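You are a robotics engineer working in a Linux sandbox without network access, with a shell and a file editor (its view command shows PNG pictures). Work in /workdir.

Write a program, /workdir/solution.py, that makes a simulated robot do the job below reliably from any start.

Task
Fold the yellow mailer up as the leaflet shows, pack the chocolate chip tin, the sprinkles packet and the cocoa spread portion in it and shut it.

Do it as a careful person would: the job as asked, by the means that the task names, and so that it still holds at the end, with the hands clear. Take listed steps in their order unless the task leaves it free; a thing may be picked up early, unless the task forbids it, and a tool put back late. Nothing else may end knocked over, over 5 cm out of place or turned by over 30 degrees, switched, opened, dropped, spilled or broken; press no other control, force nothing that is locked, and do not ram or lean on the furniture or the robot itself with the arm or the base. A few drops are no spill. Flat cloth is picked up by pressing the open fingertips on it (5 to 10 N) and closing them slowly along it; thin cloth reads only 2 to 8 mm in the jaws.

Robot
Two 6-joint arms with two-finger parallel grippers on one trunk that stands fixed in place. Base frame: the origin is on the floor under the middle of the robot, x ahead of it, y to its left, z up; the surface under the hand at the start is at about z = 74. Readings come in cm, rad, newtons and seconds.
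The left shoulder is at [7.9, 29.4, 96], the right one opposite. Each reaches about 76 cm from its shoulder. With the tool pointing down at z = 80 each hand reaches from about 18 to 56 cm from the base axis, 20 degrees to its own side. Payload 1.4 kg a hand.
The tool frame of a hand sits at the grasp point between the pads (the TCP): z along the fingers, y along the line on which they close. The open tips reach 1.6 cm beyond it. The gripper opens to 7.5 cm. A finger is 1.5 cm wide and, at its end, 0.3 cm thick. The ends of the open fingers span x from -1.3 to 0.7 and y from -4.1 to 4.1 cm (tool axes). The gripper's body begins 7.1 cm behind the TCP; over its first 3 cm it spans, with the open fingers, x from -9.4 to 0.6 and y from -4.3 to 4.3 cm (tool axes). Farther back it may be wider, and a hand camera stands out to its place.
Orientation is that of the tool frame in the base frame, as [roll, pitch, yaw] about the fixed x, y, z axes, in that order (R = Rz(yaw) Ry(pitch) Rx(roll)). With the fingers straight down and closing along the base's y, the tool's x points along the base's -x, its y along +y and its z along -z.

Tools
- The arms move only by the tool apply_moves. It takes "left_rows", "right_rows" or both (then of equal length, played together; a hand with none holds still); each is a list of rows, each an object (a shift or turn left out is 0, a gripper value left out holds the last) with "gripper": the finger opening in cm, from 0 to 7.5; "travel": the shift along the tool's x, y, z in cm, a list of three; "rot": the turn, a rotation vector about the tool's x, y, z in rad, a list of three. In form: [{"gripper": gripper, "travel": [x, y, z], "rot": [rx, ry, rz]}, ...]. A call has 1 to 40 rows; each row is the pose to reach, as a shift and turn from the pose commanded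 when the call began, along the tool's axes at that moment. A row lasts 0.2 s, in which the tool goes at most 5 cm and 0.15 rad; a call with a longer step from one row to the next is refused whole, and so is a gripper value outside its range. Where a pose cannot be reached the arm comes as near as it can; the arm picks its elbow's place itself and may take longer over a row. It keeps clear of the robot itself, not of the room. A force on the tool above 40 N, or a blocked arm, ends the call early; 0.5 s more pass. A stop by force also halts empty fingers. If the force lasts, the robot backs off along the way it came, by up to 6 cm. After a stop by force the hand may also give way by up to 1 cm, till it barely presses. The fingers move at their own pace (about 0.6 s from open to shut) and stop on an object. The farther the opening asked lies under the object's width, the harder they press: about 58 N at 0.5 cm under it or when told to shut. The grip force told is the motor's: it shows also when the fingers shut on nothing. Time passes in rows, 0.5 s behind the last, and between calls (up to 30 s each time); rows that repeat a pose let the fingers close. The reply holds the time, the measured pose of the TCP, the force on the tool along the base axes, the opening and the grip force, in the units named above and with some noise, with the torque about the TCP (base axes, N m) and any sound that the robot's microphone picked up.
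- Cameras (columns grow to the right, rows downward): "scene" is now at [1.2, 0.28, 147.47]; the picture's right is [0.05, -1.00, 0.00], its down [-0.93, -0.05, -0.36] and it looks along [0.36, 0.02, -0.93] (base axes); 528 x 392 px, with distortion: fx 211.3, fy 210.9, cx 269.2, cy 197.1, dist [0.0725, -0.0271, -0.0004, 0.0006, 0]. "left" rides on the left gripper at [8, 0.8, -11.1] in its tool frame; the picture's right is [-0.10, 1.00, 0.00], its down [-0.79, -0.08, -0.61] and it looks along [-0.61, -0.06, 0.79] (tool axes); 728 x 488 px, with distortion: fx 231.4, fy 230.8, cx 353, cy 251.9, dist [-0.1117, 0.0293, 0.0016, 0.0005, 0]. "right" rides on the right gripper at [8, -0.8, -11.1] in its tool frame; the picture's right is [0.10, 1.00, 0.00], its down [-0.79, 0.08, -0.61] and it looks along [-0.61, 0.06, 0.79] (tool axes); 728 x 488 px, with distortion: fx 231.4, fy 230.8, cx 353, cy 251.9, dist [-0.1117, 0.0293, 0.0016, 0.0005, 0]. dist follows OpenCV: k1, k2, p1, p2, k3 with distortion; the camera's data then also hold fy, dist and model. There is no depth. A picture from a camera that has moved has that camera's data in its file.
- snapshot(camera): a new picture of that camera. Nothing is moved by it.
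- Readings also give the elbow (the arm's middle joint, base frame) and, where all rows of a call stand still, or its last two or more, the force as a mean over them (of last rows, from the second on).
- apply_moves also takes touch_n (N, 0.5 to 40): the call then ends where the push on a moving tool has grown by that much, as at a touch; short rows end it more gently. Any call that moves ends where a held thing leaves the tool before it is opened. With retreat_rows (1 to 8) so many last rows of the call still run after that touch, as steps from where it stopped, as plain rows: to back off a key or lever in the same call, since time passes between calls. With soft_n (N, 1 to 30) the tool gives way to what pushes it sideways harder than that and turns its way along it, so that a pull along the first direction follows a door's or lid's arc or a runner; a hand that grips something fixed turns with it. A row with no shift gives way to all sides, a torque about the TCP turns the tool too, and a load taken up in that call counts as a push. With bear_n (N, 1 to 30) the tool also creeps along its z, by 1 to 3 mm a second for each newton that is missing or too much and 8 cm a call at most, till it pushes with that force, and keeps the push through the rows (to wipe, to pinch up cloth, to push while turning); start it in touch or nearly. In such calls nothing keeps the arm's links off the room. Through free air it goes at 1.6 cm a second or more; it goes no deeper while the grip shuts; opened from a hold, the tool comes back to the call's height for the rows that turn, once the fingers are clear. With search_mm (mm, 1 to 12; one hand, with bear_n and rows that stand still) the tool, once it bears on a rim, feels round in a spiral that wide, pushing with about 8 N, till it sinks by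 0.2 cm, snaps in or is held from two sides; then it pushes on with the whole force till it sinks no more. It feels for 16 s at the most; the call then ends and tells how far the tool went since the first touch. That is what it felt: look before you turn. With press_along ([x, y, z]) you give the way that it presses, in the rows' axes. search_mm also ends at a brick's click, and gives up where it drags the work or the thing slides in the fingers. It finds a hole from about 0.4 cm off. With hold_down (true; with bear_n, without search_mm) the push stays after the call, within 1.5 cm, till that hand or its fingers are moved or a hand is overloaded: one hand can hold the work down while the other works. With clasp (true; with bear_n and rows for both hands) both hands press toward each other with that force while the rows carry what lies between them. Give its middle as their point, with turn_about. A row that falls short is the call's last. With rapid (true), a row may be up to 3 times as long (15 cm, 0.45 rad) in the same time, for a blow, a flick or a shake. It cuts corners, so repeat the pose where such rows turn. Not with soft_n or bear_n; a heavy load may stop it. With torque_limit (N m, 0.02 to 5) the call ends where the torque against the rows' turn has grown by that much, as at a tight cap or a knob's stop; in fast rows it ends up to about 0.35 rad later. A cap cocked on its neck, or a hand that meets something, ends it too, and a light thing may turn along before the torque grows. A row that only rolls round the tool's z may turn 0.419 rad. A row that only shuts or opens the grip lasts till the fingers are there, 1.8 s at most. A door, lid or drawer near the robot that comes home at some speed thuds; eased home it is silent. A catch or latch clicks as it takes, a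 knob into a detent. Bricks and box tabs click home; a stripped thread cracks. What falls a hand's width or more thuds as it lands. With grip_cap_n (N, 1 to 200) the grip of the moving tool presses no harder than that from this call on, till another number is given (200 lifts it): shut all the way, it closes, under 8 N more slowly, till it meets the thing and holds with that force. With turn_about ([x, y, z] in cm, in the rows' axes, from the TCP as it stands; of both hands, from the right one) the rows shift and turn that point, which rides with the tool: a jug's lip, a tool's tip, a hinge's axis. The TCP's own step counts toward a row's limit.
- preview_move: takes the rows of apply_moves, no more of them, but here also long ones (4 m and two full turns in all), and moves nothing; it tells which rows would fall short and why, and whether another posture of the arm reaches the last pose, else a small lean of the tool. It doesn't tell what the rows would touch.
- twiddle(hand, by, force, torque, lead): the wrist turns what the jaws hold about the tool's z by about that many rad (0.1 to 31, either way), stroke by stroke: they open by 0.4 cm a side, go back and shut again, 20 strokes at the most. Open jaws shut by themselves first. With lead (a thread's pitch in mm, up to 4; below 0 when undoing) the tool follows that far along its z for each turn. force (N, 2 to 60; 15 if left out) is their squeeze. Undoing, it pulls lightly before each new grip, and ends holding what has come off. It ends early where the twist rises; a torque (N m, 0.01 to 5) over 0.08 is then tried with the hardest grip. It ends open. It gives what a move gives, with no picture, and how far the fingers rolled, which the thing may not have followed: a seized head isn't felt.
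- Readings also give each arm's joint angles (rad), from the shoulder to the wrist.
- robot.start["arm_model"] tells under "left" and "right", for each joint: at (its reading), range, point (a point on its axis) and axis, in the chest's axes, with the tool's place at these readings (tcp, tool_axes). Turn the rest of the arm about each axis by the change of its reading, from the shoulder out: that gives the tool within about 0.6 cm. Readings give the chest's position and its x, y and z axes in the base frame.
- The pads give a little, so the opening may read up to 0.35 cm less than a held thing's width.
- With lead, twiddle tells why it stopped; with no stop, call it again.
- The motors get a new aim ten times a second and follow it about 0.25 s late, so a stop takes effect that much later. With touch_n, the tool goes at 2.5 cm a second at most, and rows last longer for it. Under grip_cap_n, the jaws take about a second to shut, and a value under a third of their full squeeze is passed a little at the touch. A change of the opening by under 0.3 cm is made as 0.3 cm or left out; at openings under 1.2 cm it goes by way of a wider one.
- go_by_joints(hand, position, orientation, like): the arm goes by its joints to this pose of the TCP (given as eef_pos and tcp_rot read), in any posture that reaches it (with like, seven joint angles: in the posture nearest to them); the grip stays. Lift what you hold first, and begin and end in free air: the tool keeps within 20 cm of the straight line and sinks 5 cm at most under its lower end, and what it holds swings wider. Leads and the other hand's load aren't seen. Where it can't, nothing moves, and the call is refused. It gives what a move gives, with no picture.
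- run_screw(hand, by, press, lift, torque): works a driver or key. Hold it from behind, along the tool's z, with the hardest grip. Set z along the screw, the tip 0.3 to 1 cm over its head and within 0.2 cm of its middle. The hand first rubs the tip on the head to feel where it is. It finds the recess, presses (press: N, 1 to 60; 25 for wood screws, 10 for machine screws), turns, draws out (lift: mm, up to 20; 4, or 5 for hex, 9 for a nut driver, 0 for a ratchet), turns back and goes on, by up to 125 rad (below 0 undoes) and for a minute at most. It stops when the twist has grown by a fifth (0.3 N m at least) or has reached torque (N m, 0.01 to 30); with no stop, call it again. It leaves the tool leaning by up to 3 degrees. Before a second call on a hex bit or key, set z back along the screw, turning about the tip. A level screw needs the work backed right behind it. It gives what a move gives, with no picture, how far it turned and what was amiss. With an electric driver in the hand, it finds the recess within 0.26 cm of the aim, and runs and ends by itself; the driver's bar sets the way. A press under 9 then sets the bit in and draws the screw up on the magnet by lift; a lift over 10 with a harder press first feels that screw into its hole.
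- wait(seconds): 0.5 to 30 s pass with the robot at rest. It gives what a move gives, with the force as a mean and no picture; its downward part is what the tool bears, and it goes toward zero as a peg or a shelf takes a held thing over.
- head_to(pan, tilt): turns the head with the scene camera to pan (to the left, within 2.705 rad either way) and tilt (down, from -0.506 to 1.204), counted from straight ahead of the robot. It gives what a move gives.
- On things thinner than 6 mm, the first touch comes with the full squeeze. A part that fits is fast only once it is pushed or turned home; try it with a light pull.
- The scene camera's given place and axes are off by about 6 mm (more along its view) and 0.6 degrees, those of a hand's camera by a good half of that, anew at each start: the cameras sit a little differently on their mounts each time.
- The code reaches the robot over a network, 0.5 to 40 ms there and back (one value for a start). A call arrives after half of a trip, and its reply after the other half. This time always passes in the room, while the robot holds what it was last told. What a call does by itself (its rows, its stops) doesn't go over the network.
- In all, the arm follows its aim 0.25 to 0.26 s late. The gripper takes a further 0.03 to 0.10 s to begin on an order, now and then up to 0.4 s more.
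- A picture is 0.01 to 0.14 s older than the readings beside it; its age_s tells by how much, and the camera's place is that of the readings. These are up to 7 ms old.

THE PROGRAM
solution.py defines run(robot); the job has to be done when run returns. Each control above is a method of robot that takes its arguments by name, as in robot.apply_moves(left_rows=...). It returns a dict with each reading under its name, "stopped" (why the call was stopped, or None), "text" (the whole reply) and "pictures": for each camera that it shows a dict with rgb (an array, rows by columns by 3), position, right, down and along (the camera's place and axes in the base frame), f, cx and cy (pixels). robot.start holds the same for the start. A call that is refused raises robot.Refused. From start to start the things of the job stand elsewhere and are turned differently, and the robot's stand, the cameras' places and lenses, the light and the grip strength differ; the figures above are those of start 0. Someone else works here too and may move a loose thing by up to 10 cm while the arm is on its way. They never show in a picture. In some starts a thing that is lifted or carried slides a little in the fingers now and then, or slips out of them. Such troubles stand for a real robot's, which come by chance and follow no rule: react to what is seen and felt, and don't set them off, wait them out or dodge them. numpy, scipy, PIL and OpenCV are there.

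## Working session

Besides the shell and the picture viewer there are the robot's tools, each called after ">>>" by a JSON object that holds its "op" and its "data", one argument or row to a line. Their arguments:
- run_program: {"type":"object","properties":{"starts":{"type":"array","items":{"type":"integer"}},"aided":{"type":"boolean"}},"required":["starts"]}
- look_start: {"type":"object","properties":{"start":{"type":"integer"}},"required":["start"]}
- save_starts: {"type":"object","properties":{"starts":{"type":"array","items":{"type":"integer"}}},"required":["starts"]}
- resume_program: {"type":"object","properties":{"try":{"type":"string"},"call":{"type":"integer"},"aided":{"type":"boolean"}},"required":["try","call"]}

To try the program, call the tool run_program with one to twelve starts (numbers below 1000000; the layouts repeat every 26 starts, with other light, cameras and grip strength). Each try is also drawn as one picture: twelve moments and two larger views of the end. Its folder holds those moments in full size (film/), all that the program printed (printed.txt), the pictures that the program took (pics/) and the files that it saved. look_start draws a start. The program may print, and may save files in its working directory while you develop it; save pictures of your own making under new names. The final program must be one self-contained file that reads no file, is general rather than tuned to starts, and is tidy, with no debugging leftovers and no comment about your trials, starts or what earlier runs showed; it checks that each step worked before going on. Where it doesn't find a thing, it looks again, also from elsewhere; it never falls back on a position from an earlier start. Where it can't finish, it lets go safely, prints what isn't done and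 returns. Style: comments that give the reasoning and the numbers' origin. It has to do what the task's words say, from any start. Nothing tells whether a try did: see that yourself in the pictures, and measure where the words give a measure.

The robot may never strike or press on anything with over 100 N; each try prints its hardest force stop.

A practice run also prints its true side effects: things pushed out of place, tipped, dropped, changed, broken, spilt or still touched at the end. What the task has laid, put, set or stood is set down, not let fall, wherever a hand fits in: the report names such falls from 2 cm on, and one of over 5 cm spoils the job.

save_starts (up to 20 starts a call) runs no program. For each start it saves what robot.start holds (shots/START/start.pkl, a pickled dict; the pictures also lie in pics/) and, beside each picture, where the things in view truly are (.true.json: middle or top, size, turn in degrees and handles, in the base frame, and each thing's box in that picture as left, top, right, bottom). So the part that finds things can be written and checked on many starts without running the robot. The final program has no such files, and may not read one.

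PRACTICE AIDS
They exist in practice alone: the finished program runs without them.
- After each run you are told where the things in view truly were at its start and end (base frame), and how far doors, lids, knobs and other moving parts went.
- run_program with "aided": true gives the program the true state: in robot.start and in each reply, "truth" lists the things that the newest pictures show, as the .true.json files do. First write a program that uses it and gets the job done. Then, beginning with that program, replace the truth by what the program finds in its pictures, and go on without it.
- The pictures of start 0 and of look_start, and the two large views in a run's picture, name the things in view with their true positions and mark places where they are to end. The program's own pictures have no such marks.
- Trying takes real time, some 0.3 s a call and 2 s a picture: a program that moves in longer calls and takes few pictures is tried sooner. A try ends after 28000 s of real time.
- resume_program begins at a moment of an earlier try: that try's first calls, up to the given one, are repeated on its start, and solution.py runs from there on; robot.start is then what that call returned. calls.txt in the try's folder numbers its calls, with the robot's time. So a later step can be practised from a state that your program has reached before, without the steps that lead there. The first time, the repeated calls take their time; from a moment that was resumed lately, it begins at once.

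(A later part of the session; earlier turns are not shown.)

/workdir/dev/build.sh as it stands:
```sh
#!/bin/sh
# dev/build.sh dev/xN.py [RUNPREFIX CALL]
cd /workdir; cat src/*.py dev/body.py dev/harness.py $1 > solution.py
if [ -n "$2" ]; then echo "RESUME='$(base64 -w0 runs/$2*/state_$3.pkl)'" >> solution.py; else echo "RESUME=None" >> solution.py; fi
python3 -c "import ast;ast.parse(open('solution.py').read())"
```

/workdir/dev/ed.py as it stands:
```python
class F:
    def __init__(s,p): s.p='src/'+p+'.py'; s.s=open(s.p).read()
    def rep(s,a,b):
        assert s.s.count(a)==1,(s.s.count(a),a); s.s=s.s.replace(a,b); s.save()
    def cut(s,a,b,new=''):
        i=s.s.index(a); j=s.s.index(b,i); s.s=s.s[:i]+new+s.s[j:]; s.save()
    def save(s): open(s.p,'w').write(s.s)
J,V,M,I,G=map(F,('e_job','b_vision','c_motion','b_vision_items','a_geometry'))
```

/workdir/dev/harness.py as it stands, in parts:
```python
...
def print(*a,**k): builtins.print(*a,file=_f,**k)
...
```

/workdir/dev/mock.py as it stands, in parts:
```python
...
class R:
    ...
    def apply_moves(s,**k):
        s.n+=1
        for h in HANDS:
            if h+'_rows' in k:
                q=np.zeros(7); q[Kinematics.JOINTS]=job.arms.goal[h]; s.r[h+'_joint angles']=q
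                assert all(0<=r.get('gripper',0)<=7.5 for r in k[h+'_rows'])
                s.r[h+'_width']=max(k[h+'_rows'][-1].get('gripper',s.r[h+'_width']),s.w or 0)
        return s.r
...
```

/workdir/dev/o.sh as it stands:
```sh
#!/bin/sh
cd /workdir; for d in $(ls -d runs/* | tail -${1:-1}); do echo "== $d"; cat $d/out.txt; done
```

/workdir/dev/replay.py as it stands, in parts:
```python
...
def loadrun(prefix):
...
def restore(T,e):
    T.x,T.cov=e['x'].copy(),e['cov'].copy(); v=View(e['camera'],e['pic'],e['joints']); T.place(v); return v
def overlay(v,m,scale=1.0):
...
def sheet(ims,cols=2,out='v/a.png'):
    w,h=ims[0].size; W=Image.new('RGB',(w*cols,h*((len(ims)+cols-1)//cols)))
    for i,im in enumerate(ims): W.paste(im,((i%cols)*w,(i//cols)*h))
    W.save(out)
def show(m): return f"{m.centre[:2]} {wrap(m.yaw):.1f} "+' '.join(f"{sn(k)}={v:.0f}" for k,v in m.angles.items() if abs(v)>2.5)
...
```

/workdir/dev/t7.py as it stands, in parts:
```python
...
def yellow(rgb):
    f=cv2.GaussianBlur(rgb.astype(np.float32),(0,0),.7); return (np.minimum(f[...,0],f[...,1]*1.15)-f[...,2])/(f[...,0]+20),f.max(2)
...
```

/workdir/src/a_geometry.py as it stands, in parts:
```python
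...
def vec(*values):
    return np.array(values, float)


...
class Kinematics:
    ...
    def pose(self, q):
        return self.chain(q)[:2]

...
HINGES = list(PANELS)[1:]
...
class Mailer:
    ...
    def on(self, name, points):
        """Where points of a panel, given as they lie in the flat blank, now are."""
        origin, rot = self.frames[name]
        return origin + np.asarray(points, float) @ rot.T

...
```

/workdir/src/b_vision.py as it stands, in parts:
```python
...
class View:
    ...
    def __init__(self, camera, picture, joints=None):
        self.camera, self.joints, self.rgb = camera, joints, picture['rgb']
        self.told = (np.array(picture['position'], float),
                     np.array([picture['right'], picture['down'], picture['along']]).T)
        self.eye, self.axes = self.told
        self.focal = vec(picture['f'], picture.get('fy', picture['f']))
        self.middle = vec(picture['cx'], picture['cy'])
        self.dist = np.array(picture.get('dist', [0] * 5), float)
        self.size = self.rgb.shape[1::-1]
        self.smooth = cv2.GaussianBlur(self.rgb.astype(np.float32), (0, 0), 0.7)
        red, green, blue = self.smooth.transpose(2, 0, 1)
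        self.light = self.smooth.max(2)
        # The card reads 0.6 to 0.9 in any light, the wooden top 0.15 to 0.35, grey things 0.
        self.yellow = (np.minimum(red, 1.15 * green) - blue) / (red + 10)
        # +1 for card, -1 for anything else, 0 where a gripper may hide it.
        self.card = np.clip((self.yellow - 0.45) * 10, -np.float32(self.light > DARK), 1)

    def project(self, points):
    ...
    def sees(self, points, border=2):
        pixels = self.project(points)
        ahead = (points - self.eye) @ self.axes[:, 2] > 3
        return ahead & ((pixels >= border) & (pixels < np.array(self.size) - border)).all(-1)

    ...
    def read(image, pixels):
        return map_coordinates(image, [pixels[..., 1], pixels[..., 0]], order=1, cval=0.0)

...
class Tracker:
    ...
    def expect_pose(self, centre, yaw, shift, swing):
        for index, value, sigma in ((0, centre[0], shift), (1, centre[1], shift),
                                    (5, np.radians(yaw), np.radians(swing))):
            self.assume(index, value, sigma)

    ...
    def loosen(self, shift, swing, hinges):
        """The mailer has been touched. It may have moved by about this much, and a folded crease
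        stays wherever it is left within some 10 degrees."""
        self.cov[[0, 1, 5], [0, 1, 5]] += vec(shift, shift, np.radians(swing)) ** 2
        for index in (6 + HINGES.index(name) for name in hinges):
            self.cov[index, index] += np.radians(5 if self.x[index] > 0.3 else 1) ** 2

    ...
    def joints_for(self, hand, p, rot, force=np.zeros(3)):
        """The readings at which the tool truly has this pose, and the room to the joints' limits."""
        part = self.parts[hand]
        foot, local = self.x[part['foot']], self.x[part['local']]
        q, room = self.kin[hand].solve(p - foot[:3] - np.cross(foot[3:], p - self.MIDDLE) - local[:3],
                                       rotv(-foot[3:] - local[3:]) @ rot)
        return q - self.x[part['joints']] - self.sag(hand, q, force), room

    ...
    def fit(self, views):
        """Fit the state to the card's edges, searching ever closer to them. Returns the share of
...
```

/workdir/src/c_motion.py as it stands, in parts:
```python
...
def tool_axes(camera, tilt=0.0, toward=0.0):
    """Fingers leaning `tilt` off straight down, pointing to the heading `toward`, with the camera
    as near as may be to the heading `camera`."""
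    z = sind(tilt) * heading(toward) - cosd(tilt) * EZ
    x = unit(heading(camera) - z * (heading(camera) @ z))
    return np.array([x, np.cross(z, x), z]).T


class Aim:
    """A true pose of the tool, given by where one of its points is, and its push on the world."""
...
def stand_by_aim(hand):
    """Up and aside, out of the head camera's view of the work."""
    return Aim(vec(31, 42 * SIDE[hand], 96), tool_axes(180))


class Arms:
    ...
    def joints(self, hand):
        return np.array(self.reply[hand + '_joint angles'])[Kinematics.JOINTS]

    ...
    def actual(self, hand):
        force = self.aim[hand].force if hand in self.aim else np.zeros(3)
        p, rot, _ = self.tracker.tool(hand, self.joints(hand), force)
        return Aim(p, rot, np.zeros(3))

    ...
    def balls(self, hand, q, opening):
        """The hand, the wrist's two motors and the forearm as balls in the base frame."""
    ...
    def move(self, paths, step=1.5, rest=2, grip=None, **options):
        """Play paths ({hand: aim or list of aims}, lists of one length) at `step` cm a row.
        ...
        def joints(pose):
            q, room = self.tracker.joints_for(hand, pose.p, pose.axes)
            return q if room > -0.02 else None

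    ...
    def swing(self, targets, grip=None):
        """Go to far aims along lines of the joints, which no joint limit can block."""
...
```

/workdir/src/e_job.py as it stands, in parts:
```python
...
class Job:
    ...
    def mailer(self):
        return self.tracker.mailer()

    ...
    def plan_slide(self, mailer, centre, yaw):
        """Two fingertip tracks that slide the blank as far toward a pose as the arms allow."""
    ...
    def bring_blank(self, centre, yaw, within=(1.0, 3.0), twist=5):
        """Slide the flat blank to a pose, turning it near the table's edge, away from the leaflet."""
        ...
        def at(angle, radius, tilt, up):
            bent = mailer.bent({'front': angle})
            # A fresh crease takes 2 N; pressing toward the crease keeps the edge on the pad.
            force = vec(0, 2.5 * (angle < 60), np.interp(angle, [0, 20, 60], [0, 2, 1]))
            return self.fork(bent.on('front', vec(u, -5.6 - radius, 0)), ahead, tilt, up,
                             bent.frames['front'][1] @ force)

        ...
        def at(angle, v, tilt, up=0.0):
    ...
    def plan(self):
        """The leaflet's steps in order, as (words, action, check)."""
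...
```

```bash
cd /workdir && ls runs | tail -8; for d in runs/070_start4* runs/071_start14* ; do echo == $d; cat $d/out.txt; done; grep -n "def crease_side" -A22 /tmp/src_069/e_job.py; cat dev/replay.py
```

```text
070_start4
070_start9
071_start1
071_start14
071_start16
071_start17
071_start25
071_start9
== runs/070_start4
0 #22 t39 find blank and table (42.9,2.3)-93 e0.4/-1 
1 #40 t67 put chocolate chip tin aside (42.9,2.4)-93 e0.5/-1   at[49.5, -41.3, 75.1] -156.0 t0
2 #57 t98 put sprinkles packet aside (42.9,2.4)-93 e0.5/-1   at[39.5, -41.2, 75.0] 76.0 t0
3 #76 t128 put cocoa spread portion aside (42.9,2.4)-93 e0.5/-1   at[45.5, 41.3, 74.9] -74.0 t0
4 #106 t200 fold front wall up (35.1,0.2)-89 e0.4/-0 front=84?
5 #151 t303 fold back wall up (51.5,4.0)90 e0.4/0 front=69/71? be+=-25/-6 back=96? be-=-25/-6?
6 #180 t353 turn front to robot (42.4,0.0)-89 e0.4/-1 front=84? be+=-25/-16? back=88? be-=-25/-9?
7 #201 t405 fold right ears in (42.4,0.0)-89 e0.4/-0 fe+=92? front=85? be+=99? back=79? be-=-22/-19?
8 #222 t460 fold left ears in (41.9,0.3)-89 e0.3/-0 fe+=92/95 fe-=86 front=85? be+=99? back=69? be-=88/92?
   ! 243 None ['heard: click, click']
9 #253 t526 roll and lock left side (42.2,0.8)-90 e0.3/-1 fe+=92 be+=90/94?
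   ! 266 None ['heard: click, click']
10 #276 t581 roll and lock right side (42.6,0.7)-90 e0.4/-0 
11 #294 t616 pack chocolate chip tin (42.6,0.7)-90 e0.4/-0   in[ 0.2 -1.   1.2] -65 t0
12 #315 t653 pack sprinkles packet (42.6,0.7)-90 e0.5/-0   in[ 5.4 -0.7  1.1] -179 t0
13 #339 t698 pack cocoa spread portion (42.4,1.0)-91 e0.3/-0   in[-5.5 -0.7  1. ] 0 t0
14 #370 t756 fold left wing in (42.0,1.0)-92 e0.2/-0 w-=99
15 #401 t812 fold right wing in (41.9,1.1)-91 e0.4/0 w-=99 w+=94
16 #420 t865 crease flap (41.7,1.2)-91 e0.2/0 w-=99 w+=94/96 flap=53/121?
   ! 455 stopped in row 6 (right hand): the held thing left the tool; the commanded pose is now the measured one ['stopped in row 6 (right hand): the held thing left the tool; the commanded pose is now the measured one']
   TROUBLE #455 shut the lid stopped in row 6 (right hand): the held thing left the tool; the commanded pose is now the measured one ['shut_lid', 'let_go', 'move']
17 #462 t935 shut lid (37.6,3.8)-93 e4.8/2 w-=98 lid=26/1 w+=94 flap=48/113  in[1.2 3.  1.2] -68 t0  in[5.9 2.1 1.1] -180 t0  in[-4.9  2.6  1. ] 0 t0
  File "solution.py", line 1841, in full
    try: job.achieve(act2,done,tries)
  File "solution.py", line 1050, in achieve
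    self.take_stock()
  File "solution.py", line 1011, in take_stock
    self.tracker.survey(self.locate(), self.free)
  File "solution.py", line 1004, in locate
    raise Failed('the mailer is not in view')
<run_path>.Failed: the mailer is not in view

== runs/071_start14
0 #22 t42 find blank and table (41.3,7.1)-93 e0.4/1 
1 #39 t70 put chocolate chip tin aside (41.3,7.1)-93 e0.4/1   at[46.2, -41.7, 75.1] -30.0 t0
2 #59 t103 put sprinkles packet aside (41.3,7.1)-93 e0.4/1   at[37.0, -41.5, 75.0] 75.0 t0
3 #77 t133 put cocoa spread portion aside (41.3,7.1)-93 e0.4/1   at[46.1, 40.9, 74.9] 105.0 t0
4 #100 t191 fold front wall up (39.8,0.5)-91 e0.5/1 front=84?
5 #142 t293 fold back wall up (51.2,3.5)90 e0.5/0 front=84? be-=-6 back=88? be+=-6
6 #174 t350 turn front to robot (42.2,-0.2)-90 e0.4/-0 front=84? be-=-6? back=82? be+=-6?
   AGAIN #195 fold the right ears in (42.1,-0.7)-91 e0.4/-0 front=84? fe+=94 be-=-6? back=87? be+=22/26?
7 #211 t444 fold right ears in (41.7,-1.1)-92 e0.4/-0 front=84? fe+=94 be-=-6? back=63? be+=91
8 #232 t493 fold left ears in (41.3,-0.8)-92 e0.3/-0 fe-=90 front=85? fe+=94 be-=88/91? back=63? be+=90
   TROUBLE #248 roll and lock the left side the back wall leans out []
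   AGAIN #256 roll and lock the left side (41.3,-0.9)-93 e0.3/-0 fe-=90/93 front=85? fe+=94 be-=88? back=78? be+=89?
   TROUBLE #272 roll and lock the left side the back wall leans out []
9 #280 t579 roll and lock left side (41.5,-1.1)-95 e0.4/1 fe-=90/93 front=85? fe+=94 be-=88? back=79? be+=89
Traceback (most recent call last):
  File "solution.py", line 1837, in run
    try: trial(job)
  File "solution.py", line 1892, in trial
    def trial(job): full(job)
  File "solution.py", line 1872, in full
    try: job.achieve(act2,done,tries)
  File "solution.py", line 1073, in achieve
    raise Failed(trouble)
<run_path>.Failed: the back wall leans out

565:    def crease_side(self, hand):
566-        """Stand the side up once, so that it stays off the table while the box is not held."""
567-        s, mailer = -SIDE[hand], self.mailer
568-        path = [Aim(mailer.bent({('outer', s): a}).on(('inner', s), vec(s * 20.2, ROLL_AT, -gap)),
569-                    self.side_axes(hand, 50))
570-                for a, gap in ((20, 1.5), (30, 0.8), (45, 0.5), (60, 0.4), (75, 0.3), (88, 0.3))]
571-        self.arms.move({hand: path + path[::-1]}, step=1)
572-        self.tracker.expect_angle(('outer', s), 33, 8)
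573-
574-    def roll_side(self, hand):
575-        """The upper finger stands the side up and pushes its inner wall over, while the lower one
576-        comes to lie against the outer wall; then both close on the fold."""
577-        s, mailer = -SIDE[hand], self.mailer
578-        axes = self.side_axes(hand, 50)
579-        upper = np.sign(axes[2, 1])
580-
581-        def bent(outer, roll):
582-            return mailer.bent({('outer', s): outer, ('rim', s): 0.4 * roll, ('inner', s): 0.6 * roll})
583-
584-        path = []
585-        for outer, roll in [(a, 0) for a in range(20, 91, 10)] + [(90, a) for a in range(15, 76, 15)]:
586-            opening = np.interp(outer, [50, 90], [0, 6.2])
587-            gap = np.interp(outer + roll, [0, 40, 60, 105], [1.5, 0.5, 0.3, 0.15])
# offline: views + logged tracker states of a run
import pickle,glob,json
from PIL import Image
for f in sorted(glob.glob('src/*.py')): exec(open(f).read())
np.set_printoptions(precision=2,suppress=True,linewidth=200)
def sn(k): return k if isinstance(k,str) else {'front ear':'fe','back ear':'be','outer':'o','rim':'t','inner':'i','wing':'w'}[k[0]]+'-+'[k[1]>0]
def loadrun(prefix):
    d=sorted(glob.glob(f'runs/{prefix}*'))[0]; log=pickle.load(open(d+'/log.pkl','rb'))
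    st=pickle.load(open(sorted(glob.glob(d+'/state_*.pkl'))[0],'rb'))
    def mk(c,dd): o=c.__new__(c); o.__dict__.update(dd); return o
    T=mk(Tracker,st['tracker']); T.kin={h:mk(Kinematics,k) for h,k in st['kin'].items()}
    fs=[f for f in sorted(glob.glob(d+'/pics/*.png')) if '/000_' not in f][-len(log):]
    for e,f in zip(log,fs):
        assert e['camera'] in f,(e['camera'],f)
        p=json.load(open(f[:-3]+'json')); p['rgb']=np.array(Image.open(f).convert('RGB')); e['pic']=p; e['file']=f
    return T,log
def restore(T,e):
    T.x,T.cov=e['x'].copy(),e['cov'].copy(); v=View(e['camera'],e['pic'],e['joints']); T.place(v); return v
def overlay(v,m,scale=1.0):
    im=np.ascontiguousarray(v.rgb.copy())
    for n in PANELS:
        c=m.outline(n); P=np.concatenate([np.linspace(a,b,8) for a,b in zip(c,np.roll(c,-1,0))]); px=v.project(P); ok=v.sees(P,-50)
        for a,b,o1,o2 in zip(px,px[1:],ok,ok[1:]):
            if o1 and o2: cv2.line(im,tuple(np.round(a*16).astype(int)),tuple(np.round(b*16).astype(int)),(255,0,255),1,cv2.LINE_AA,4)
    im=Image.fromarray(im)
    im=im.crop((120,60,420,261)) if v.camera=='scene' else im.rotate(180)
    return im.resize((int(728*scale),int(488*scale)),Image.LANCZOS)
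def sheet(ims,cols=2,out='v/a.png'):
    w,h=ims[0].size; W=Image.new('RGB',(w*cols,h*((len(ims)+cols-1)//cols)))
    for i,im in enumerate(ims): W.paste(im,((i%cols)*w,(i//cols)*h))
    W.save(out)
def show(m): return f"{m.centre[:2]} {wrap(m.yaw):.1f} "+' '.join(f"{sn(k)}={v:.0f}" for k,v in m.angles.items() if abs(v)>2.5)
def crop(v,m,R=70,names=None,at=None,size=400):
    S=size/(2*R); c0=v.project(m.centre+6*EZ if at is None else at).astype(int); x0,y0=min(max(c0[0]-R,0),v.size[0]-2*R),min(max(c0[1]-R,0),v.size[1]-2*R)
    im=cv2.resize(v.rgb[y0:y0+2*R,x0:x0+2*R],(size,size),interpolation=cv2.INTER_CUBIC)
    for n in PANELS if names is None else names:
        c=m.outline(n); P=np.concatenate([np.linspace(a,b,8) for a,b in zip(c,np.roll(c,-1,0))])
        px=(v.project(P)-(x0,y0)+.5)*S-.5; cv2.polylines(im,[np.round(px.clip(-1e4,1e4)*16).astype(np.int32)],True,(255,0,255),1,cv2.LINE_AA,4)
    return Image.fromarray(im).rotate(0 if v.camera=='scene' else 180)
```

```bash
cd /workdir && cat runs/071_start1/out.txt runs/071_start16/out.txt; cat > /tmp/a.py <<'E'
exec(open('dev/replay.py').read())
T,log=loadrun('071_start1/'.rstrip('/')+'') if False else (None,None)
import os
def loadrun2(d):
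    log=pickle.load(open(d+'/log.pkl','rb'))
    return log
T,log=loadrun('071_start1')
for e in log[-22:]:
    v=restore(T,e)
    T.loosen(.4,1.5,HINGES)
    s=T.fit([v]); print(e['n'],e['camera'],round(s,2),show(T.mailer()),e['pose'])
E
python3 /tmp/a.py
```

```text
0 #22 t41 find blank and table (51.1,4.6)4 e0.5/0 
1 #39 t68 put chocolate chip tin aside (51.1,4.6)4 e0.5/0   at[45.9, -41.1, 75.1] -130.0 t0
2 #55 t95 put sprinkles packet aside (51.1,4.6)4 e0.6/0   at[35.4, -41.2, 75.0] 76.0 t0
3 #73 t123 put cocoa spread portion aside (51.1,4.6)4 e0.6/0   at[45.9, 40.8, 74.9] 106.0 t0
4 #115 t223 fold front wall up (35.6,-0.8)-86 e0.3/-0 front=84?
   TROUBLE #130 fold the back wall up the mailer is not where it was ['fold_back', 'carry', 'take_wall', 'look']
   AGAIN #137 fold the back wall up (41.0,5.8)-158 e0.3/-0 front=84
   TROUBLE #139 fold the back wall up the mailer is not where it was ['fold_back', 'carry', 'take_wall', 'look']
5 #146 t275 fold back wall up (41.0,5.8)-158 e0.4/0 front=84
Traceback (most recent call last):
  File "solution.py", line 1837, in run
    try: trial(job)
  File "solution.py", line 1892, in trial
    def trial(job): full(job)
  File "solution.py", line 1872, in full
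    try: job.achieve(act2,done,tries)
  File "solution.py", line 1073, in achieve
    raise Failed(trouble)
<run_path>.Failed: the mailer is not where it was

0 #22 t40 find blank and table (42.5,21.3)95 e0.5/-0 
1 #42 t69 put chocolate chip tin aside (42.5,21.3)95 e0.5/-0   at[46.4, -41.1, 75.1] -96.0 t0
2 #59 t97 put sprinkles packet aside (42.5,21.3)95 e0.5/-0   at[36.3, -41.2, 75.0] -104.0 t0
3 #59 t97 put cocoa spread portion aside (42.5,21.3)95 e0.5/-0   at[37.0, 50.2, 74.9] 142.0 t0
   ! 79 None ["left hand out of reach, approached as far as the arm can: row 21 (row 21: the arm would meet the robot's body; short by 0.8 cm and 0.0 rad)"]
   TROUBLE #79 fold the front wall up an arm fell short of its path ['fold_front', 'bring_blank', 'slide', 'move']
   ! 81 None ["left hand out of reach, approached as far as the arm can: row 1 (row 1: the arm would meet the robot's body; short by 1.7 cm and 0.017 rad)"]
   AGAIN #87 fold the front wall up (37.7,12.8)-103 e7.3/-109 w-=0/119? o+=-0/42?
   ! 95 None ["left hand out of reach, approached as far as the arm can: row 14 (row 14: the arm would meet the robot's body; short by 0.3 cm and 0.0 rad)"]
   TROUBLE #95 fold the front wall up an arm fell short of its path ['fold_front', 'bring_blank', 'slide', 'move']
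   ! 97 None ["left hand out of reach, approached as far as the arm can: row 1 (row 1: the arm would meet the robot's body; short by 1.6 cm and 0.017 rad)"]
   ! 100 None ['left hand out of reach, approached as far as the arm can: row 16 (row 16: joint 4 at its end (1 is at the shoulder); short by 0.6 cm and 0.017 rad)']
4 #100 t196 fold front wall up (35.8,9.9)-99 e4.8/-7 w-=0/119 o+=0/37?
  File "solution.py", line 1007, in stand_by
    self.arms.swing({hand: stand_by_aim(hand) for hand in hands}, grip=dict.fromkeys(hands, OPEN))
  File "solution.py", line 931, in swing
    self.move(paths, step=4.5, grip=grip)
  File "solution.py", line 831, in move
    self.play(rows, jaws, options)
  File "solution.py", line 867, in play
    raise Failed(self.reply['stopped'] or 'an arm fell short of its path')
<run_path>.Failed: an arm fell short of its path

89 scene 0.09 [37.13 -4.22] -50.4  ([37.1, -2.2, 74.1], -78.0, 0)
90 left 0.0 [37.06 -4.23] -50.1  ([37.1, -2.2, 74.1], -78.0, 0)
91 right 0.09 [37.06 -4.23] -50.2  ([37.1, -2.2, 74.1], -78.0, 0)
95 scene 0.8 [34.74 -0.98] -87.4  ([35.1, -0.7, 74.1], -88.0, 0)
96 left 0.43 [36.11 -2.13] -83.6  ([35.1, -0.7, 74.1], -88.0, 0)
97 right 0.69 [35.37 -1.57] -85.5  ([35.1, -0.7, 74.1], -88.0, 0)
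101 right 0.95 [35.02 -1.13] -87.6  ([35.1, -0.7, 74.1], -88.0, 0)
107 right 0.77 [35.04 -1.06] -87.7  ([35.1, -0.7, 74.1], -88.0, 0)
113 scene 0.91 [35.26 -0.89] -86.3 front=83 ([35.6, -0.8, 74.1], -86.0, 0)
114 left 0.55 [35.24 -0.96] -86.4 front=83 ([35.6, -0.8, 74.1], -86.0, 0)
115 right 0.96 [35.25 -0.91] -86.1 front=84 ([35.6, -0.8, 74.1], -86.0, 0)
117 left 0.47 [34.88 -1.08] -87.0 front=91 ([35.6, -0.8, 74.1], -86.0, 0)
126 left 0.84 [40.86  5.89] -158.2 front=84 ([41.0, 5.8, 74.1], -158.0, 0)
127 scene 0.54 [40.35  5.77] -157.5 front=90 ([41.0, 5.8, 74.1], -158.0, 0)
130 left 0.44 [40.6   5.69] -157.6 front=85 ([41.0, 5.8, 74.1], -158.0, 0)
135 scene 0.84 [40.58  5.85] -158.1 front=85 ([41.0, 5.8, 74.1], -158.0, 0)
136 left 0.36 [40.68  5.84] -158.1 front=82 ([41.0, 5.8, 74.1], -158.0, 0)
137 right 0.97 [40.65  5.67] -158.2 front=84 ([41.0, 5.8, 74.1], -158.0, 0)
139 left 0.3 [40.64  5.6 ] -158.1 front=84 ([41.0, 5.8, 74.1], -158.0, 0)
144 scene 0.85 [40.61  5.86] -158.1 front=84 ([41.0, 5.8, 74.1], -158.0, 0)
145 left 0.43 [40.71  5.82] -158.1 front=83 ([41.0, 5.8, 74.1], -158.0, 0)
146 right 0.98 [40.48  5.91] -157.8 front=83 ([41.0, 5.8, 74.1], -158.0, 0)
```

```bash
cd /workdir && cat > /tmp/a.py <<'E'
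exec(open('dev/replay.py').read())
T,log=loadrun('071_start1')
ims=[]
for e in log:
    if e['n'] in (117,130,136,96):
        v=restore(T,e)
        T.loosen(.4,1.5,HINGES); s=T.fit([v]); ims.append(overlay(v,T.mailer(),.8))
        if e['n']==130:
            ims.append(Image.fromarray(np.uint8(np.clip(v.yellow,0,1)*255)).convert('RGB').rotate(180).resize(ims[0].size))
            m=T.mailer()
            for p in [m.at(0,0),m.at(0,15),m.at(18,0),m.at(-18,0),m.on('front',vec(0,-8,0)),m.at(25,0),m.at(0,-15)]:
                px=v.project(p).astype(int); 
                if v.sees(p[None])[0]: print(v.rgb[px[1],px[0]],v.yellow[px[1],px[0]])
sheet(ims[:4])
E
python3 /tmp/a.py
```

```text
[254 229  83] 0.6429211
[254 254 136] 0.4440751
[255 255 140] 0.4354879
[255 255 117] 0.52071685
[178 146  69] 0.52876246
[186 174 147] 0.1990339
```

View /workdir/v/a.png

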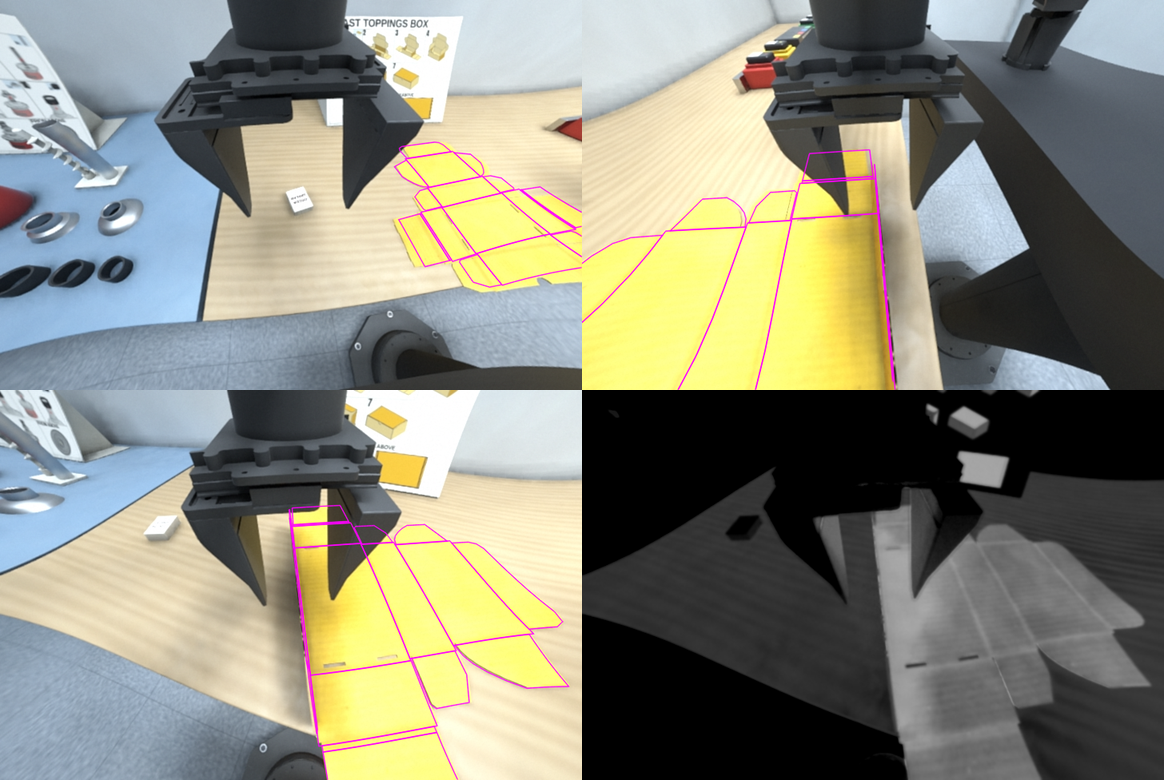

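```bash
cd /workdir && cat > /tmp/a.py <<'E'
import glob,numpy as np
from PIL import Image
fs=glob.glob('shots/*/pics/*.png')+glob.glob('runs/07[01]*/pics/*.png')
import collections
H=collections.defaultdict(lambda:np.zeros(20))
for f in fs:
    a=np.array(Image.open(f).convert('RGB')).astype(float)[::2,::2]; r,g,b=a.transpose(2,0,1)
    y=(np.minimum(r,1.15*g)-b)/(r+10)
    key=(f.split('/')[1],f.split('_')[-1][:-4])
    H[key]+=np.histogram(y[(g>246)&(r>246)],np.arange(21)*.04)[0]
for k,h in sorted(H.items()):
    if h[3:].sum()>(2500 if k[0][0]!='0' or len(k[0])<3 else 30000): print(k,' '.join(f'{100*x/h[2:].sum():2.0f}' for x in h[2:]))
print(' '*22,' '.join(f'{x*4:2d}' for x in range(2,20)))
E
python3 /tmp/a.py
```

```text
('070_start9', 'left')  0  0  3  1  0  0  0  0  1  8 36 43  6  0  0  0  0  0
('071_start1', 'left') 11 21 10  0  0  0  1  6 16 18 11  4  1  0  0  0  0  0
('071_start25', 'right')  2  4  1  0  0  0  0  1  2  4 15 44 26  2  0  0  0  0
('071_start9', 'left')  1  3  5  0  0  0  0  0  2 11 32 35  9  1  0  0  0  0
('1', 'left') 24 30 10  0  0  0  1  4 10 10  6  4  2  0  0  0  0  0
('12', 'right')  0 11 46  5  0  0  2  6  6  6  8  6  1  0  0  0  0  0
('25', 'right') 15 33  6  1  1  0  1  5 18 13  4  2  1  0  0  0  0  0
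('26', 'left')  0  3  2  0  0  0  1  8 24 39 20  2  0  0  0  0  0  0
('26', 'right') 12 38 20  0  0  2  4  8 10  3  1  1  0  0  0  0  0  0
('32', 'left')  0  0  0  0  0  0  0  0  1  3 32 53 11  0  0  0  0  0
('33', 'right') 26 38 13  2  0  0  2  3  5  3  2  2  1  1  1  0  0  0
('35', 'left')  0  0  4  0  1  1  6 36 31 15  5  1  0  0  0  0  0  0
('35', 'right')  0  6  1  1  1  3 29 33 16  6  4  0  0  0  0  0  0  0
('38', 'right')  1  3 31  6  0  0  0  0  0  1  1 11 31 14  0  0  0  0
('5', 'left')  1  4 39  2  0  0  0  1  3 17 16 14  3  0  0  0  0  0
('5', 'right')  0  0  0  0  0  0  0  0  0  1 23 53 21  1  0  0  0  0
('7', 'right')  1  8  8  0  0  0  0  0  3 13 31 33  3  0  0  0  0  0
                        8 12 16 20 24 28 32 36 40 44 48 52 56 60 64 68 72 76
```

```bash
cd /workdir && cat > /tmp/e.py <<'E'
exec(open('dev/ed.py').read())
V.rep("""        self.yellow = (np.minimum(red, 1.15 * green) - blue) / (red + 10)
""","""        self.yellow = (np.minimum(red, 1.15 * green) - blue) / (red + 10)
        # In glare that clips red and green, the card fades to 0.36 and the wood stays under 0.24.
        self.yellow += np.clip((green - 235) / 12, 0, 1) * np.interp(self.yellow, [0.24, 0.36, 0.62], [0, 0.26, 0])
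""")
E
python3 /tmp/e.py; cat > /tmp/a.py <<'E'
exec(open('dev/replay.py').read())
T,log=loadrun('071_start1')
for e in log[-16:]:
    if e['camera']!='left': continue
    v=restore(T,e)
    T.loosen(.4,1.5,HINGES)
    s=T.fit([v]); print(e['n'],e['camera'],round(s,2),show(T.mailer()),e['pose'])
E
python3 /tmp/a.py; sed -n 76,82p runs/071_start16/calls.txt | cut -c1-400; ls runs/071_start16 runs/071_start16/film; cat dev/body.py; cat dev/mock.py
```

```text
114 left 0.99 [35.25 -0.91] -86.2 front=83 ([35.6, -0.8, 74.1], -86.0, 0)
117 left 0.87 [35.   -1.21] -86.3 front=90 ([35.6, -0.8, 74.1], -86.0, 0)
126 left 0.9 [40.79  5.81] -158.1 front=84 ([41.0, 5.8, 74.1], -158.0, 0)
130 left 0.96 [40.49  5.86] -157.3 front=85 ([41.0, 5.8, 74.1], -158.0, 0)
136 left 0.97 [40.66  5.98] -158.2 front=84 ([41.0, 5.8, 74.1], -158.0, 0)
139 left 0.88 [40.61  5.59] -157.9 front=84 ([41.0, 5.8, 74.1], -158.0, 0)
145 left 0.97 [40.7  6. ] -158.1 front=84 ([41.0, 5.8, 74.1], -158.0, 0)
76 143.0 s snapshot
77 143.1 s snapshot
78 147.5 s apply_moves
79 152.3 s apply_moves
80 153.7 s apply_moves
81 154.5 s apply_moves
82 156.0 s apply_moves
runs/071_start16:
calls.txt
film
film.png
log.pkl
out.txt
pics
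printed.txt
solution.py
state_22.pkl
state_42.pkl
state_59.pkl

runs/071_start16/film:
00_0s.png
01_21s.png
02_38s.png
03_51s.png
04_69s.png
05_82s.png
06_93s.png
07_110s.png
08_128s.png
09_152s.png
10_174s.png
11_196s.png
# rough solid model of a hand as points (tool frame) + wrist/forearm spheres; dev only
def _box(x0,x1,y0,y1,z0,z1,d=1.0):
    g=np.stack(np.meshgrid(*[np.linspace(a,b,max(2,int((b-a)/d)+2)) for a,b in((x0,x1),(y0,y1),(z0,z1))],indexing='ij'),-1)
    m=np.ones(g.shape[:3],bool); m[1:-1,1:-1,1:-1]=False; return g[m]
def hand_parts(hand,w):
    P={}
    for s in(1,-1):
        pts=[]
        for z in np.arange(1.6,-6.1,-.4):
            x0=np.interp(-z,[-1.6,.4,6],[-.4,-2,-8.5]); th=np.interp(-z,[-1.6,.4,6],[.3,.7,2.5])
            for x in np.linspace(x0,.6,max(2,int((.6-x0)/.8)+2)):
                pts+=[(x,s*w/2,z),(x,s*(w/2+th),z)]
        P['f'+'-+'[s>0]]=np.array(pts)
    h=max(4.3,w/2+2.5); P['plate']=_box(-9.4,.7,-h,h,-9,-6)
    P['motor']=np.array([(-4.4+2.9*np.cos(a),2.9*np.sin(a),z) for a in np.linspace(0,6.28,12) for z in np.arange(-20,-8.9,1.2)])
    sy=.8 if hand=='left' else -.8
    P['cam']=np.r_[_box(7.8,10.2,sy-1.2,sy+1.2,-13.5,-11.1),[(x,sy,-12.3) for x in np.arange(-1,8,1.)]]
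    return P
def body(kin,hand,p,R,w):
    P={k:p+v@R.T for k,v in hand_parts(hand,w).items()}
    q,_=kin.solve(p,R); _,_,pts,ax=kin.chain(q); wr=p+R@kin.wrist_in_tool
    def cyl(a,b,r):
        d=unit(b-a); e=unit(np.cross(d,[.3,.5,.8])); f=np.cross(d,e)
        return np.array([a+(b-a)*t+r*(e*np.cos(u)+f*np.sin(u)) for t in np.linspace(0,1,int(np.linalg.norm(b-a)/1.5)+2) for u in np.linspace(0,6.28,10)])
    s=np.sign((pts[3]-wr)@ax[4]); P['j5']=cyl(wr,wr+s*ax[4]*9,3); P['j4']=cyl(pts[3]-3*ax[3],pts[3]+3*ax[3],3); P['fore']=cyl(pts[2],pts[3],2.5)
    return P
def gap(A,B,skip=()):
    from scipy.spatial import cKDTree
    best=(99,None,None)
    for kb,b in B.items():
        if kb[0:2] in skip: continue
        t=cKDTree(b)
        for ka,a in A.items():
            if ka[0:2] in skip: continue
            d=t.query(a)[0].min()
            if d<best[0]: best=(round(d,1),ka,kb)
    return best
def card_gap(B,m,panels=None):
    out={}
    for name,panel in PANELS.items():
        if panels and name not in panels: continue
        o,R=m.frames[name]
        for k,pts in B.items():
            l=(pts-o)@R; out_=np.maximum((l@panel.normals.T-panel.offsets).max(1),0); d=np.hypot(out_,l[:,2]).min()
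            out[k,name]=d
    return out
# smoke test: python3 dev/mock.py START..   (kinematic robot, vision stubbed)
import pickle,glob,json,sys,traceback
for f in sorted(glob.glob('src/*.py')): exec(compile(open(f).read(),f,'exec'))
class R:
    class Refused(Exception): pass
    def __init__(s,n):
        s.start=pickle.load(open(f'shots/{n}/start.pkl','rb')); s.r=dict(s.start,text='click click',stopped=None); s.n=0; s.w=None
    def apply_moves(s,**k):
        s.n+=1
        for h in HANDS:
            if h+'_rows' in k:
                q=np.zeros(7); q[Kinematics.JOINTS]=job.arms.goal[h]; s.r[h+'_joint angles']=q
                assert all(0<=r.get('gripper',0)<=7.5 for r in k[h+'_rows'])
                s.r[h+'_width']=max(k[h+'_rows'][-1].get('gripper',s.r[h+'_width']),s.w or 0)
        return s.r
    def snapshot(s,camera): return s.start
    def wait(s,**k): return s.r
Tracker.fit=Tracker.survey=Tracker.find_fingertips=lambda *a:1
for n in sys.argv[1:]:
    tr={x['name']:x for f in glob.glob(f'shots/{n}/pics/*.true.json') for x in (lambda j:j if isinstance(j,list) else j['things'])(json.load(open(f)))}
    where={it.name:(vec(*tr[it.name]['centre'][:2],74),tr[it.name]['yaw']) for it in ITEMS}
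    search_mailer=lambda v,m,y:(m,1); find_item=lambda v,it,*a:where[it.name]
    job=Job(R(n)); out=[]
    def slide(c,y,f=job.slide):
        p=job.plan_slide(job.mailer,c,y); f(c,y); (a,_),(b,_)=p.values(); d=bearing(a[-1]-b[-1])-bearing(a[0]-b[0]); m=job.mailer
        job.tracker.expect_pose(a[-1]+turn(EZ,d)@(m.centre-a[0]),m.yaw+d,1,1); out.append('s')
    def bg(it,p,y,tp,f=job.best_grasp):
        r=f(it,p,y,tp)
        if sys._getframe(1).f_code.co_name=='pick_up' and r: job.robot.w=r[3]; job.cur=(it,y-r[2]); out.append(f'{it.name[:4]}:{r[1]}/{wrap(r[2]):.0f}/{r[3]}')
        return r
    def sd(h,aim,z,f=job.set_down):
        f(h,aim,z); p=aim.p+aim.axes@GRASP; where[job.cur[0].name]=(vec(*p[:2],74),job.cur[1]+bearing(-aim.axes[:,0])); job.robot.w=None; out.append(f'>{p[0]:.0f},{p[1]:.0f}')
    job.slide,job.best_grasp,job.set_down=slide,bg,sd
    for i,(w,act,done) in enumerate(job.plan()):
        try:
            if not done(): act()
            if i==0: m=tr['yellow mailer']; job.tracker.expect_pose(m['centre'],m['yaw'],1,1)
            job.take_stock()
        except Failed as e: out.append(f'\n   FAIL {w}: {e} {[f.name for f in traceback.extract_tb(e.__traceback__)][1:-1]}\n')
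    print(n,round(job.edge),job.robot.n,*out)
```

```bash
cd /workdir && cat > /tmp/a.py <<'E'
exec(open('dev/replay.py').read())
T,log=loadrun('071_start16')
class R: pass
start=pickle.load(open('shots/16/start.pkl','rb')); r=R(); r.start=start
job=Job(r); job.tracker=job.arms.tracker=T; job.edge=25
for e in log:
    if e['n'] in(75,):
        v=restore(T,e); print(e['n'],e['camera'],e['pose']); T.expect_pose(e['pose'][0],e['pose'][1],1,1)
        m=T.mailer()
        def slide(c,y):
            print('slide to',c,y); plan=job.plan_slide(m,c,y)
            for h,(tr,ax) in plan.items():
                for p in tr:
                    a=Aim(p,ax); q,room=T.joints_for(h,a.p,a.axes); pts,rad=job.arms.balls(h,q,0)
                    g=np.hypot(np.maximum(pts[:,0]-16.3,0),np.maximum(pts[:,2]-86,0))-rad
                    print(h,p,round(room,2),q,'cam',pts[-9],'gap',g.min().round(1),pts[g.argmin()])
            raise SystemExit
        job.slide=slide; job.bring_blank(vec(34.3,0,0),-90)
E
python3 /tmp/a.py; python3 -c "
from PIL import Image
a=Image.open('runs/071_start16/film/09_152s.png');print(a.size);a.resize((800,int(800*a.size[1]/a.size[0]))).save('v/a.png')"
```

```text
75 scene ([41.4, 7.3, 74.1], -167.0, 0)
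slide to [36.08  0.87  0.  ] -100.00000000000003
left [52.19 13.9  74.15] 1.2 [0.19 0.8  1.75 0.04 1.25 0.33] cam [38.41 17.94 82.3 ] gap 20.0 [38.41 17.94 82.3 ]
left [50.23 14.88 74.15] 1.16 [ 0.17  0.75  1.86 -0.02  1.24  0.32] cam [36.45 18.92 82.3 ] gap 18.1 [36.45 18.92 82.3 ]
left [48.1  15.59 74.15] 1.05 [ 0.16  0.69  1.98 -0.07  1.24  0.31] cam [34.32 19.63 82.3 ] gap 15.9 [34.32 19.63 82.3 ]
left [45.84 16.01 74.15] 0.94 [ 0.16  0.64  2.09 -0.13  1.24  0.31] cam [32.06 20.05 82.3 ] gap 13.7 [32.06 20.05 82.3 ]
left [43.49 16.11 74.15] 0.83 [ 0.17  0.58  2.2  -0.19  1.24  0.31] cam [29.72 20.15 82.3 ] gap 11.3 [29.72 20.15 82.3 ]
left [41.12 15.9  74.15] 0.72 [ 0.19  0.53  2.31 -0.25  1.25  0.33] cam [27.34 19.94 82.3 ] gap 8.9 [27.34 19.94 82.3 ]
left [38.75 15.37 74.15] 0.62 [ 0.22  0.48  2.41 -0.31  1.27  0.36] cam [24.97 19.41 82.3 ] gap 6.6 [24.97 19.41 82.3 ]
left [36.43 14.53 74.15] 0.53 [ 0.27  0.44  2.5  -0.37  1.29  0.4 ] cam [22.65 18.57 82.3 ] gap 4.3 [22.65 18.57 82.3 ]
left [34.22 13.38 74.15] 0.45 [ 0.33  0.41  2.58 -0.43  1.33  0.46] cam [20.44 17.42 82.3 ] gap 2.0 [20.44 17.42 82.3 ]
right [34.81 -8.59 74.15] 0.58 [ 0.47  0.48  2.45 -0.37  1.38  0.6 ] cam [ 21.03 -12.63  82.31] gap 2.6 [ 21.03 -12.63  82.31]
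right [36.3  -9.9  74.15] 0.62 [ 0.41  0.5   2.41 -0.33  1.35  0.55] cam [ 22.53 -13.94  82.31] gap 4.1 [ 22.53 -13.94  82.31]
right [ 37.93 -10.95  74.15] 0.67 [ 0.35  0.52  2.36 -0.3   1.32  0.51] cam [ 24.16 -14.99  82.31] gap 5.8 [ 24.16 -14.99  82.31]
right [ 39.64 -11.74  74.15] 0.74 [ 0.31  0.55  2.29 -0.25  1.3   0.47] cam [ 25.87 -15.77  82.31] gap 7.5 [ 25.87 -15.77  82.31]
right [ 41.41 -12.23  74.15] 0.81 [ 0.28  0.59  2.22 -0.21  1.28  0.44] cam [ 27.64 -16.27  82.31] gap 9.2 [ 27.64 -16.27  82.31]
right [ 43.18 -12.45  74.15] 0.89 [ 0.26  0.62  2.14 -0.16  1.27  0.42] cam [ 29.41 -16.48  82.31] gap 11.0 [ 29.41 -16.48  82.31]
right [ 44.92 -12.37  74.15] 0.97 [ 0.25  0.66  2.06 -0.11  1.27  0.42] cam [ 31.15 -16.41  82.31] gap 12.7 [ 31.15 -16.41  82.31]
right [ 46.58 -12.02  74.15] 1.06 [ 0.25  0.7   1.98 -0.07  1.27  0.41] cam [ 32.81 -16.06  82.31] gap 14.4 [ 32.81 -16.06  82.31]
right [ 48.13 -11.41  74.15] 1.14 [ 0.26  0.74  1.89 -0.03  1.27  0.42] cam [ 34.36 -15.45  82.31] gap 16.0 [ 34.36 -15.45  82.31]
(640, 400)
```

View /workdir/v/a.png

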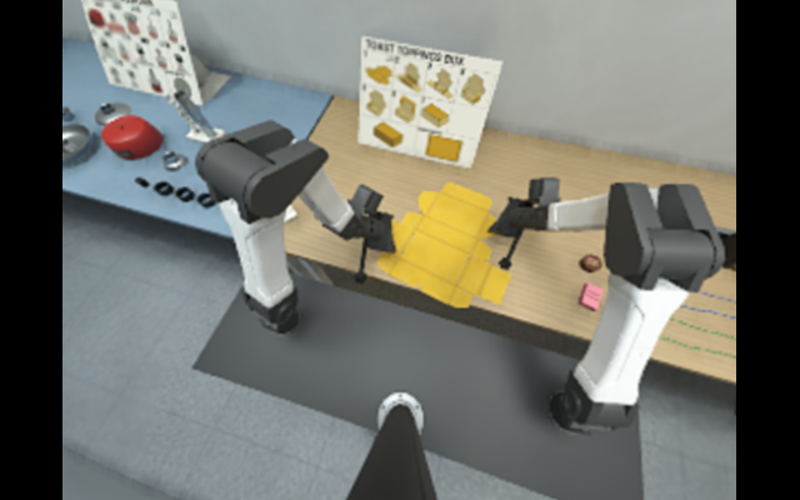

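```bash
cd /workdir && cat > dev/x1.py <<'E'
def trial(job):
    A,r=job.arms,job.robot; h='left'
    def tour(tag):
        out=[]
        for aim in (Aim(vec(42,12,86),tool_axes(180)),stand_by_aim(h)):
            A.swing({h:aim}); out.append(A.actual(h).tip-aim.tip)
        print(tag,*out)
    def resync():
        p,rot=A.command[h]; t=r.last['t']
        A.reply=r.go_by_joints(hand=h,position=p.tolist(),orientation=Rotation.from_matrix(rot).as_euler('xyz').tolist(),like=list(A.reply[h+'_joint angles']))
        print('resync',r.last['t']-t,A.actual(h).tip-A.aim[h].tip,np.array(A.reply[h+'_eef_pos'])-job.tracker.kin[h].pose(A.joints(h))[0],list(A.reply['pictures']) if 'pictures' in A.reply else None)
    tour('first'); resync(); tour('after sync')
    r.apply_moves(left_rows=[dict(travel=[1,1,-2],rot=[.05,.05,0])]); tour('offset'); resync(); tour('after sync')
    # run into the body
    ax=tool_axes(180,35,-45)
    A.swing({h:Aim(vec(38,13,77),ax)})
    try: A.move({h:Aim(vec(27,13,77),ax)})
    except Failed as e: print(e,A.actual(h).tip)
    try: A.move({h:Aim(vec(42,13,80),ax)})
    except Failed as e: print(e,A.actual(h).tip)
    tour('after short'); resync(); tour('after sync')
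E
sh dev/build.sh dev/x1.py
```

```text
(no output)
```

>>> {"op": "run_program", "data": {
  "starts": [4],
  "aided": true
}}

```text
start 4: the program ran to its end; ended at 53 s after 19 calls; force stops 0; side effects: none; picture: runs/072_start4/film.png
truly, at the start (base frame, cm): yellow mailer middle [42.9, 2.3, 74.1], turned -93.0 degrees; chocolate chip tin middle [49.0, -20.5, 75.1], turned -142.0 degrees; yellow mailer inside top [43.3, 2.3, 74.2], turned -93.0 degrees; sprinkles packet middle [42.1, -30.5, 75.0], turned 30.0 degrees; cocoa spread portion middle [40.4, 35.2, 74.9], turned -142.0 degrees; yellow mailer right front ear middle [33.8, -9.0, 74.1], turned to -0.0 degrees (shut 90.0, open 0.0); yellow mailer right wall top middle [42.0, -13.5, 74.1], turned to 0.0 degrees (shut 90.0, open 0.0); yellow mailer right outer wall middle [42.2, -10.2, 74.1], turned to -0.0 degrees (shut 90.0, open 0.0); yellow mailer right inner wall middle [41.8, -16.6, 74.1], turned to 0.0 degrees (shut 90.0, open 0.0); yellow mailer left front ear middle [35.1, 14.6, 74.1], turned to -0.0 degrees (shut 90.0, open 0.0); yellow mailer front wall middle [34.3, 2.8, 74.1], turned to 0.0 degrees (shut 90.0, open 0.0); yellow mailer left outer wall middle [43.6, 14.9, 74.1], turned to -0.0 degrees (shut 90.0, open 0.0); yellow mailer left wall top middle [43.8, 18.2, 74.1], turned to 0.0 degrees (shut 90.0, open 0.0); yellow mailer left inner wall middle [44.0, 21.3, 74.1], turned to 0.0 degrees (shut 90.0, open 0.0); yellow mailer right back ear middle [50.7, -9.9, 74.1], turned to 0.0 degrees (shut 90.0, open 0.0); yellow mailer back wall middle [51.5, 1.9, 74.1], turned to -0.0 degrees (shut 90.0, open 0.0)
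truly, at the end (base frame, cm): yellow mailer middle [42.9, 2.3, 74.1], turned -93.0 degrees; chocolate chip tin middle [49.0, -20.5, 75.1], turned -142.0 degrees; yellow mailer inside top [43.3, 2.3, 74.2], turned -93.0 degrees; sprinkles packet middle [42.1, -30.5, 75.0], turned 30.0 degrees; cocoa spread portion middle [40.4, 35.2, 74.9], turned -142.0 degrees; yellow mailer right front ear middle [33.8, -9.0, 74.1], turned to 0.0 degrees (shut 90.0, open 0.0); yellow mailer right wall top middle [42.0, -13.5, 74.1], turned to -0.0 degrees (shut 90.0, open 0.0); yellow mailer right outer wall middle [42.2, -10.2, 74.1], turned to 0.0 degrees (shut 90.0, open 0.0); yellow mailer right inner wall middle [41.8, -16.7, 74.1], turned to -0.0 degrees (shut 90.0, open 0.0); yellow mailer front wall middle [34.3, 2.8, 74.1], turned to 0.0 degrees (shut 90.0, open 0.0); yellow mailer right back ear middle [50.6, -9.9, 74.1], turned to 0.0 degrees (shut 90.0, open 0.0); yellow mailer back wall middle [51.5, 1.9, 74.1], turned to -0.0 degrees (shut 90.0, open 0.0); yellow mailer left inner wall middle [43.9, 21.3, 74.1], turned to -0.0 degrees (shut 90.0, open 0.0); yellow mailer left front ear middle [35.1, 14.6, 74.1], turned to -0.0 degrees (shut 90.0, open 0.0); yellow mailer right lid wing middle [59.5, -9.6, 74.1], turned to 0.0 degrees (shut 90.0, open 0.0); yellow mailer left wall top middle [43.8, 18.1, 74.1], turned to -0.0 degrees (shut 90.0, open 0.0)
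truly, parts that move: yellow mailer right front ear turns from 90 (shut) to 0 (open) degrees: -0 at the start, -0 to -0 on the way, 0 at the end; yellow mailer right wall top turns from 90 (shut) to 0 (open) degrees: 0 at the start, 0 to 0 on the way, -0 at the end; yellow mailer right outer wall turns from 90 (shut) to 0 (open) degrees: -0 at the start, -0 to -0 on the way, 0 at the end; yellow mailer right inner wall turns from 90 (shut) to 0 (open) degrees: 0 at the start, 0 to 0 on the way, -0 at the end; yellow mailer left front ear turns from 90 (shut) to 0 (open) degrees: -0 at the start, -0 to -0 on the way, -0 at the end; yellow mailer front wall turns from 90 (shut) to 0 (open) degrees: 0 at the start, 0 to 0 on the way, 0 at the end; yellow mailer left outer wall turns from 90 (shut) to 0 (open) degrees: -0 at the start, -0 to -0 on the way, -0 at the end; yellow mailer left wall top turns from 90 (shut) to 0 (open) degrees: 0 at the start, 0 to 0 on the way, -0 at the end
```

```bash
cd /workdir && sh dev/o.sh 1
```

```text
== runs/072_start4
first [-0.01 -0.19  0.03] [-0.03  0.02 -0.04]
resync 0.7000000000000002 [-0.22  0.01  0.05] [ 0.05 -0.02  0.01] []
after sync [ 0.08 -0.03 -0.11] [-0.13 -0.02  0.2 ]
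offset [-1.45  0.14  2.79] [-1.02  0.64  1.96]
resync 0.8000000000000007 [-0.41 -0.02  0.07] [ 0.03  0.02 -0.01] []
after sync [-0.09 -0.37 -0.12] [-0.1  -0.08 -0.04]
   ! 13 None ["left hand out of reach, approached as far as the arm can: row 6 (row 6: the arm would meet the robot's body; short by 1.5 cm and 0.0 rad)"]
an arm fell short of its path [31.26 13.09 77.07]
after short [-0.11  0.09 -0.23] [-0.2  -0.07 -0.05]
resync 0.7999999999999972 [-0.28  0.   -0.04] [0.03 0.04 0.04] []
after sync [ 0.24 -0.34 -0.11] [-0.25 -0.07  0.17]
```

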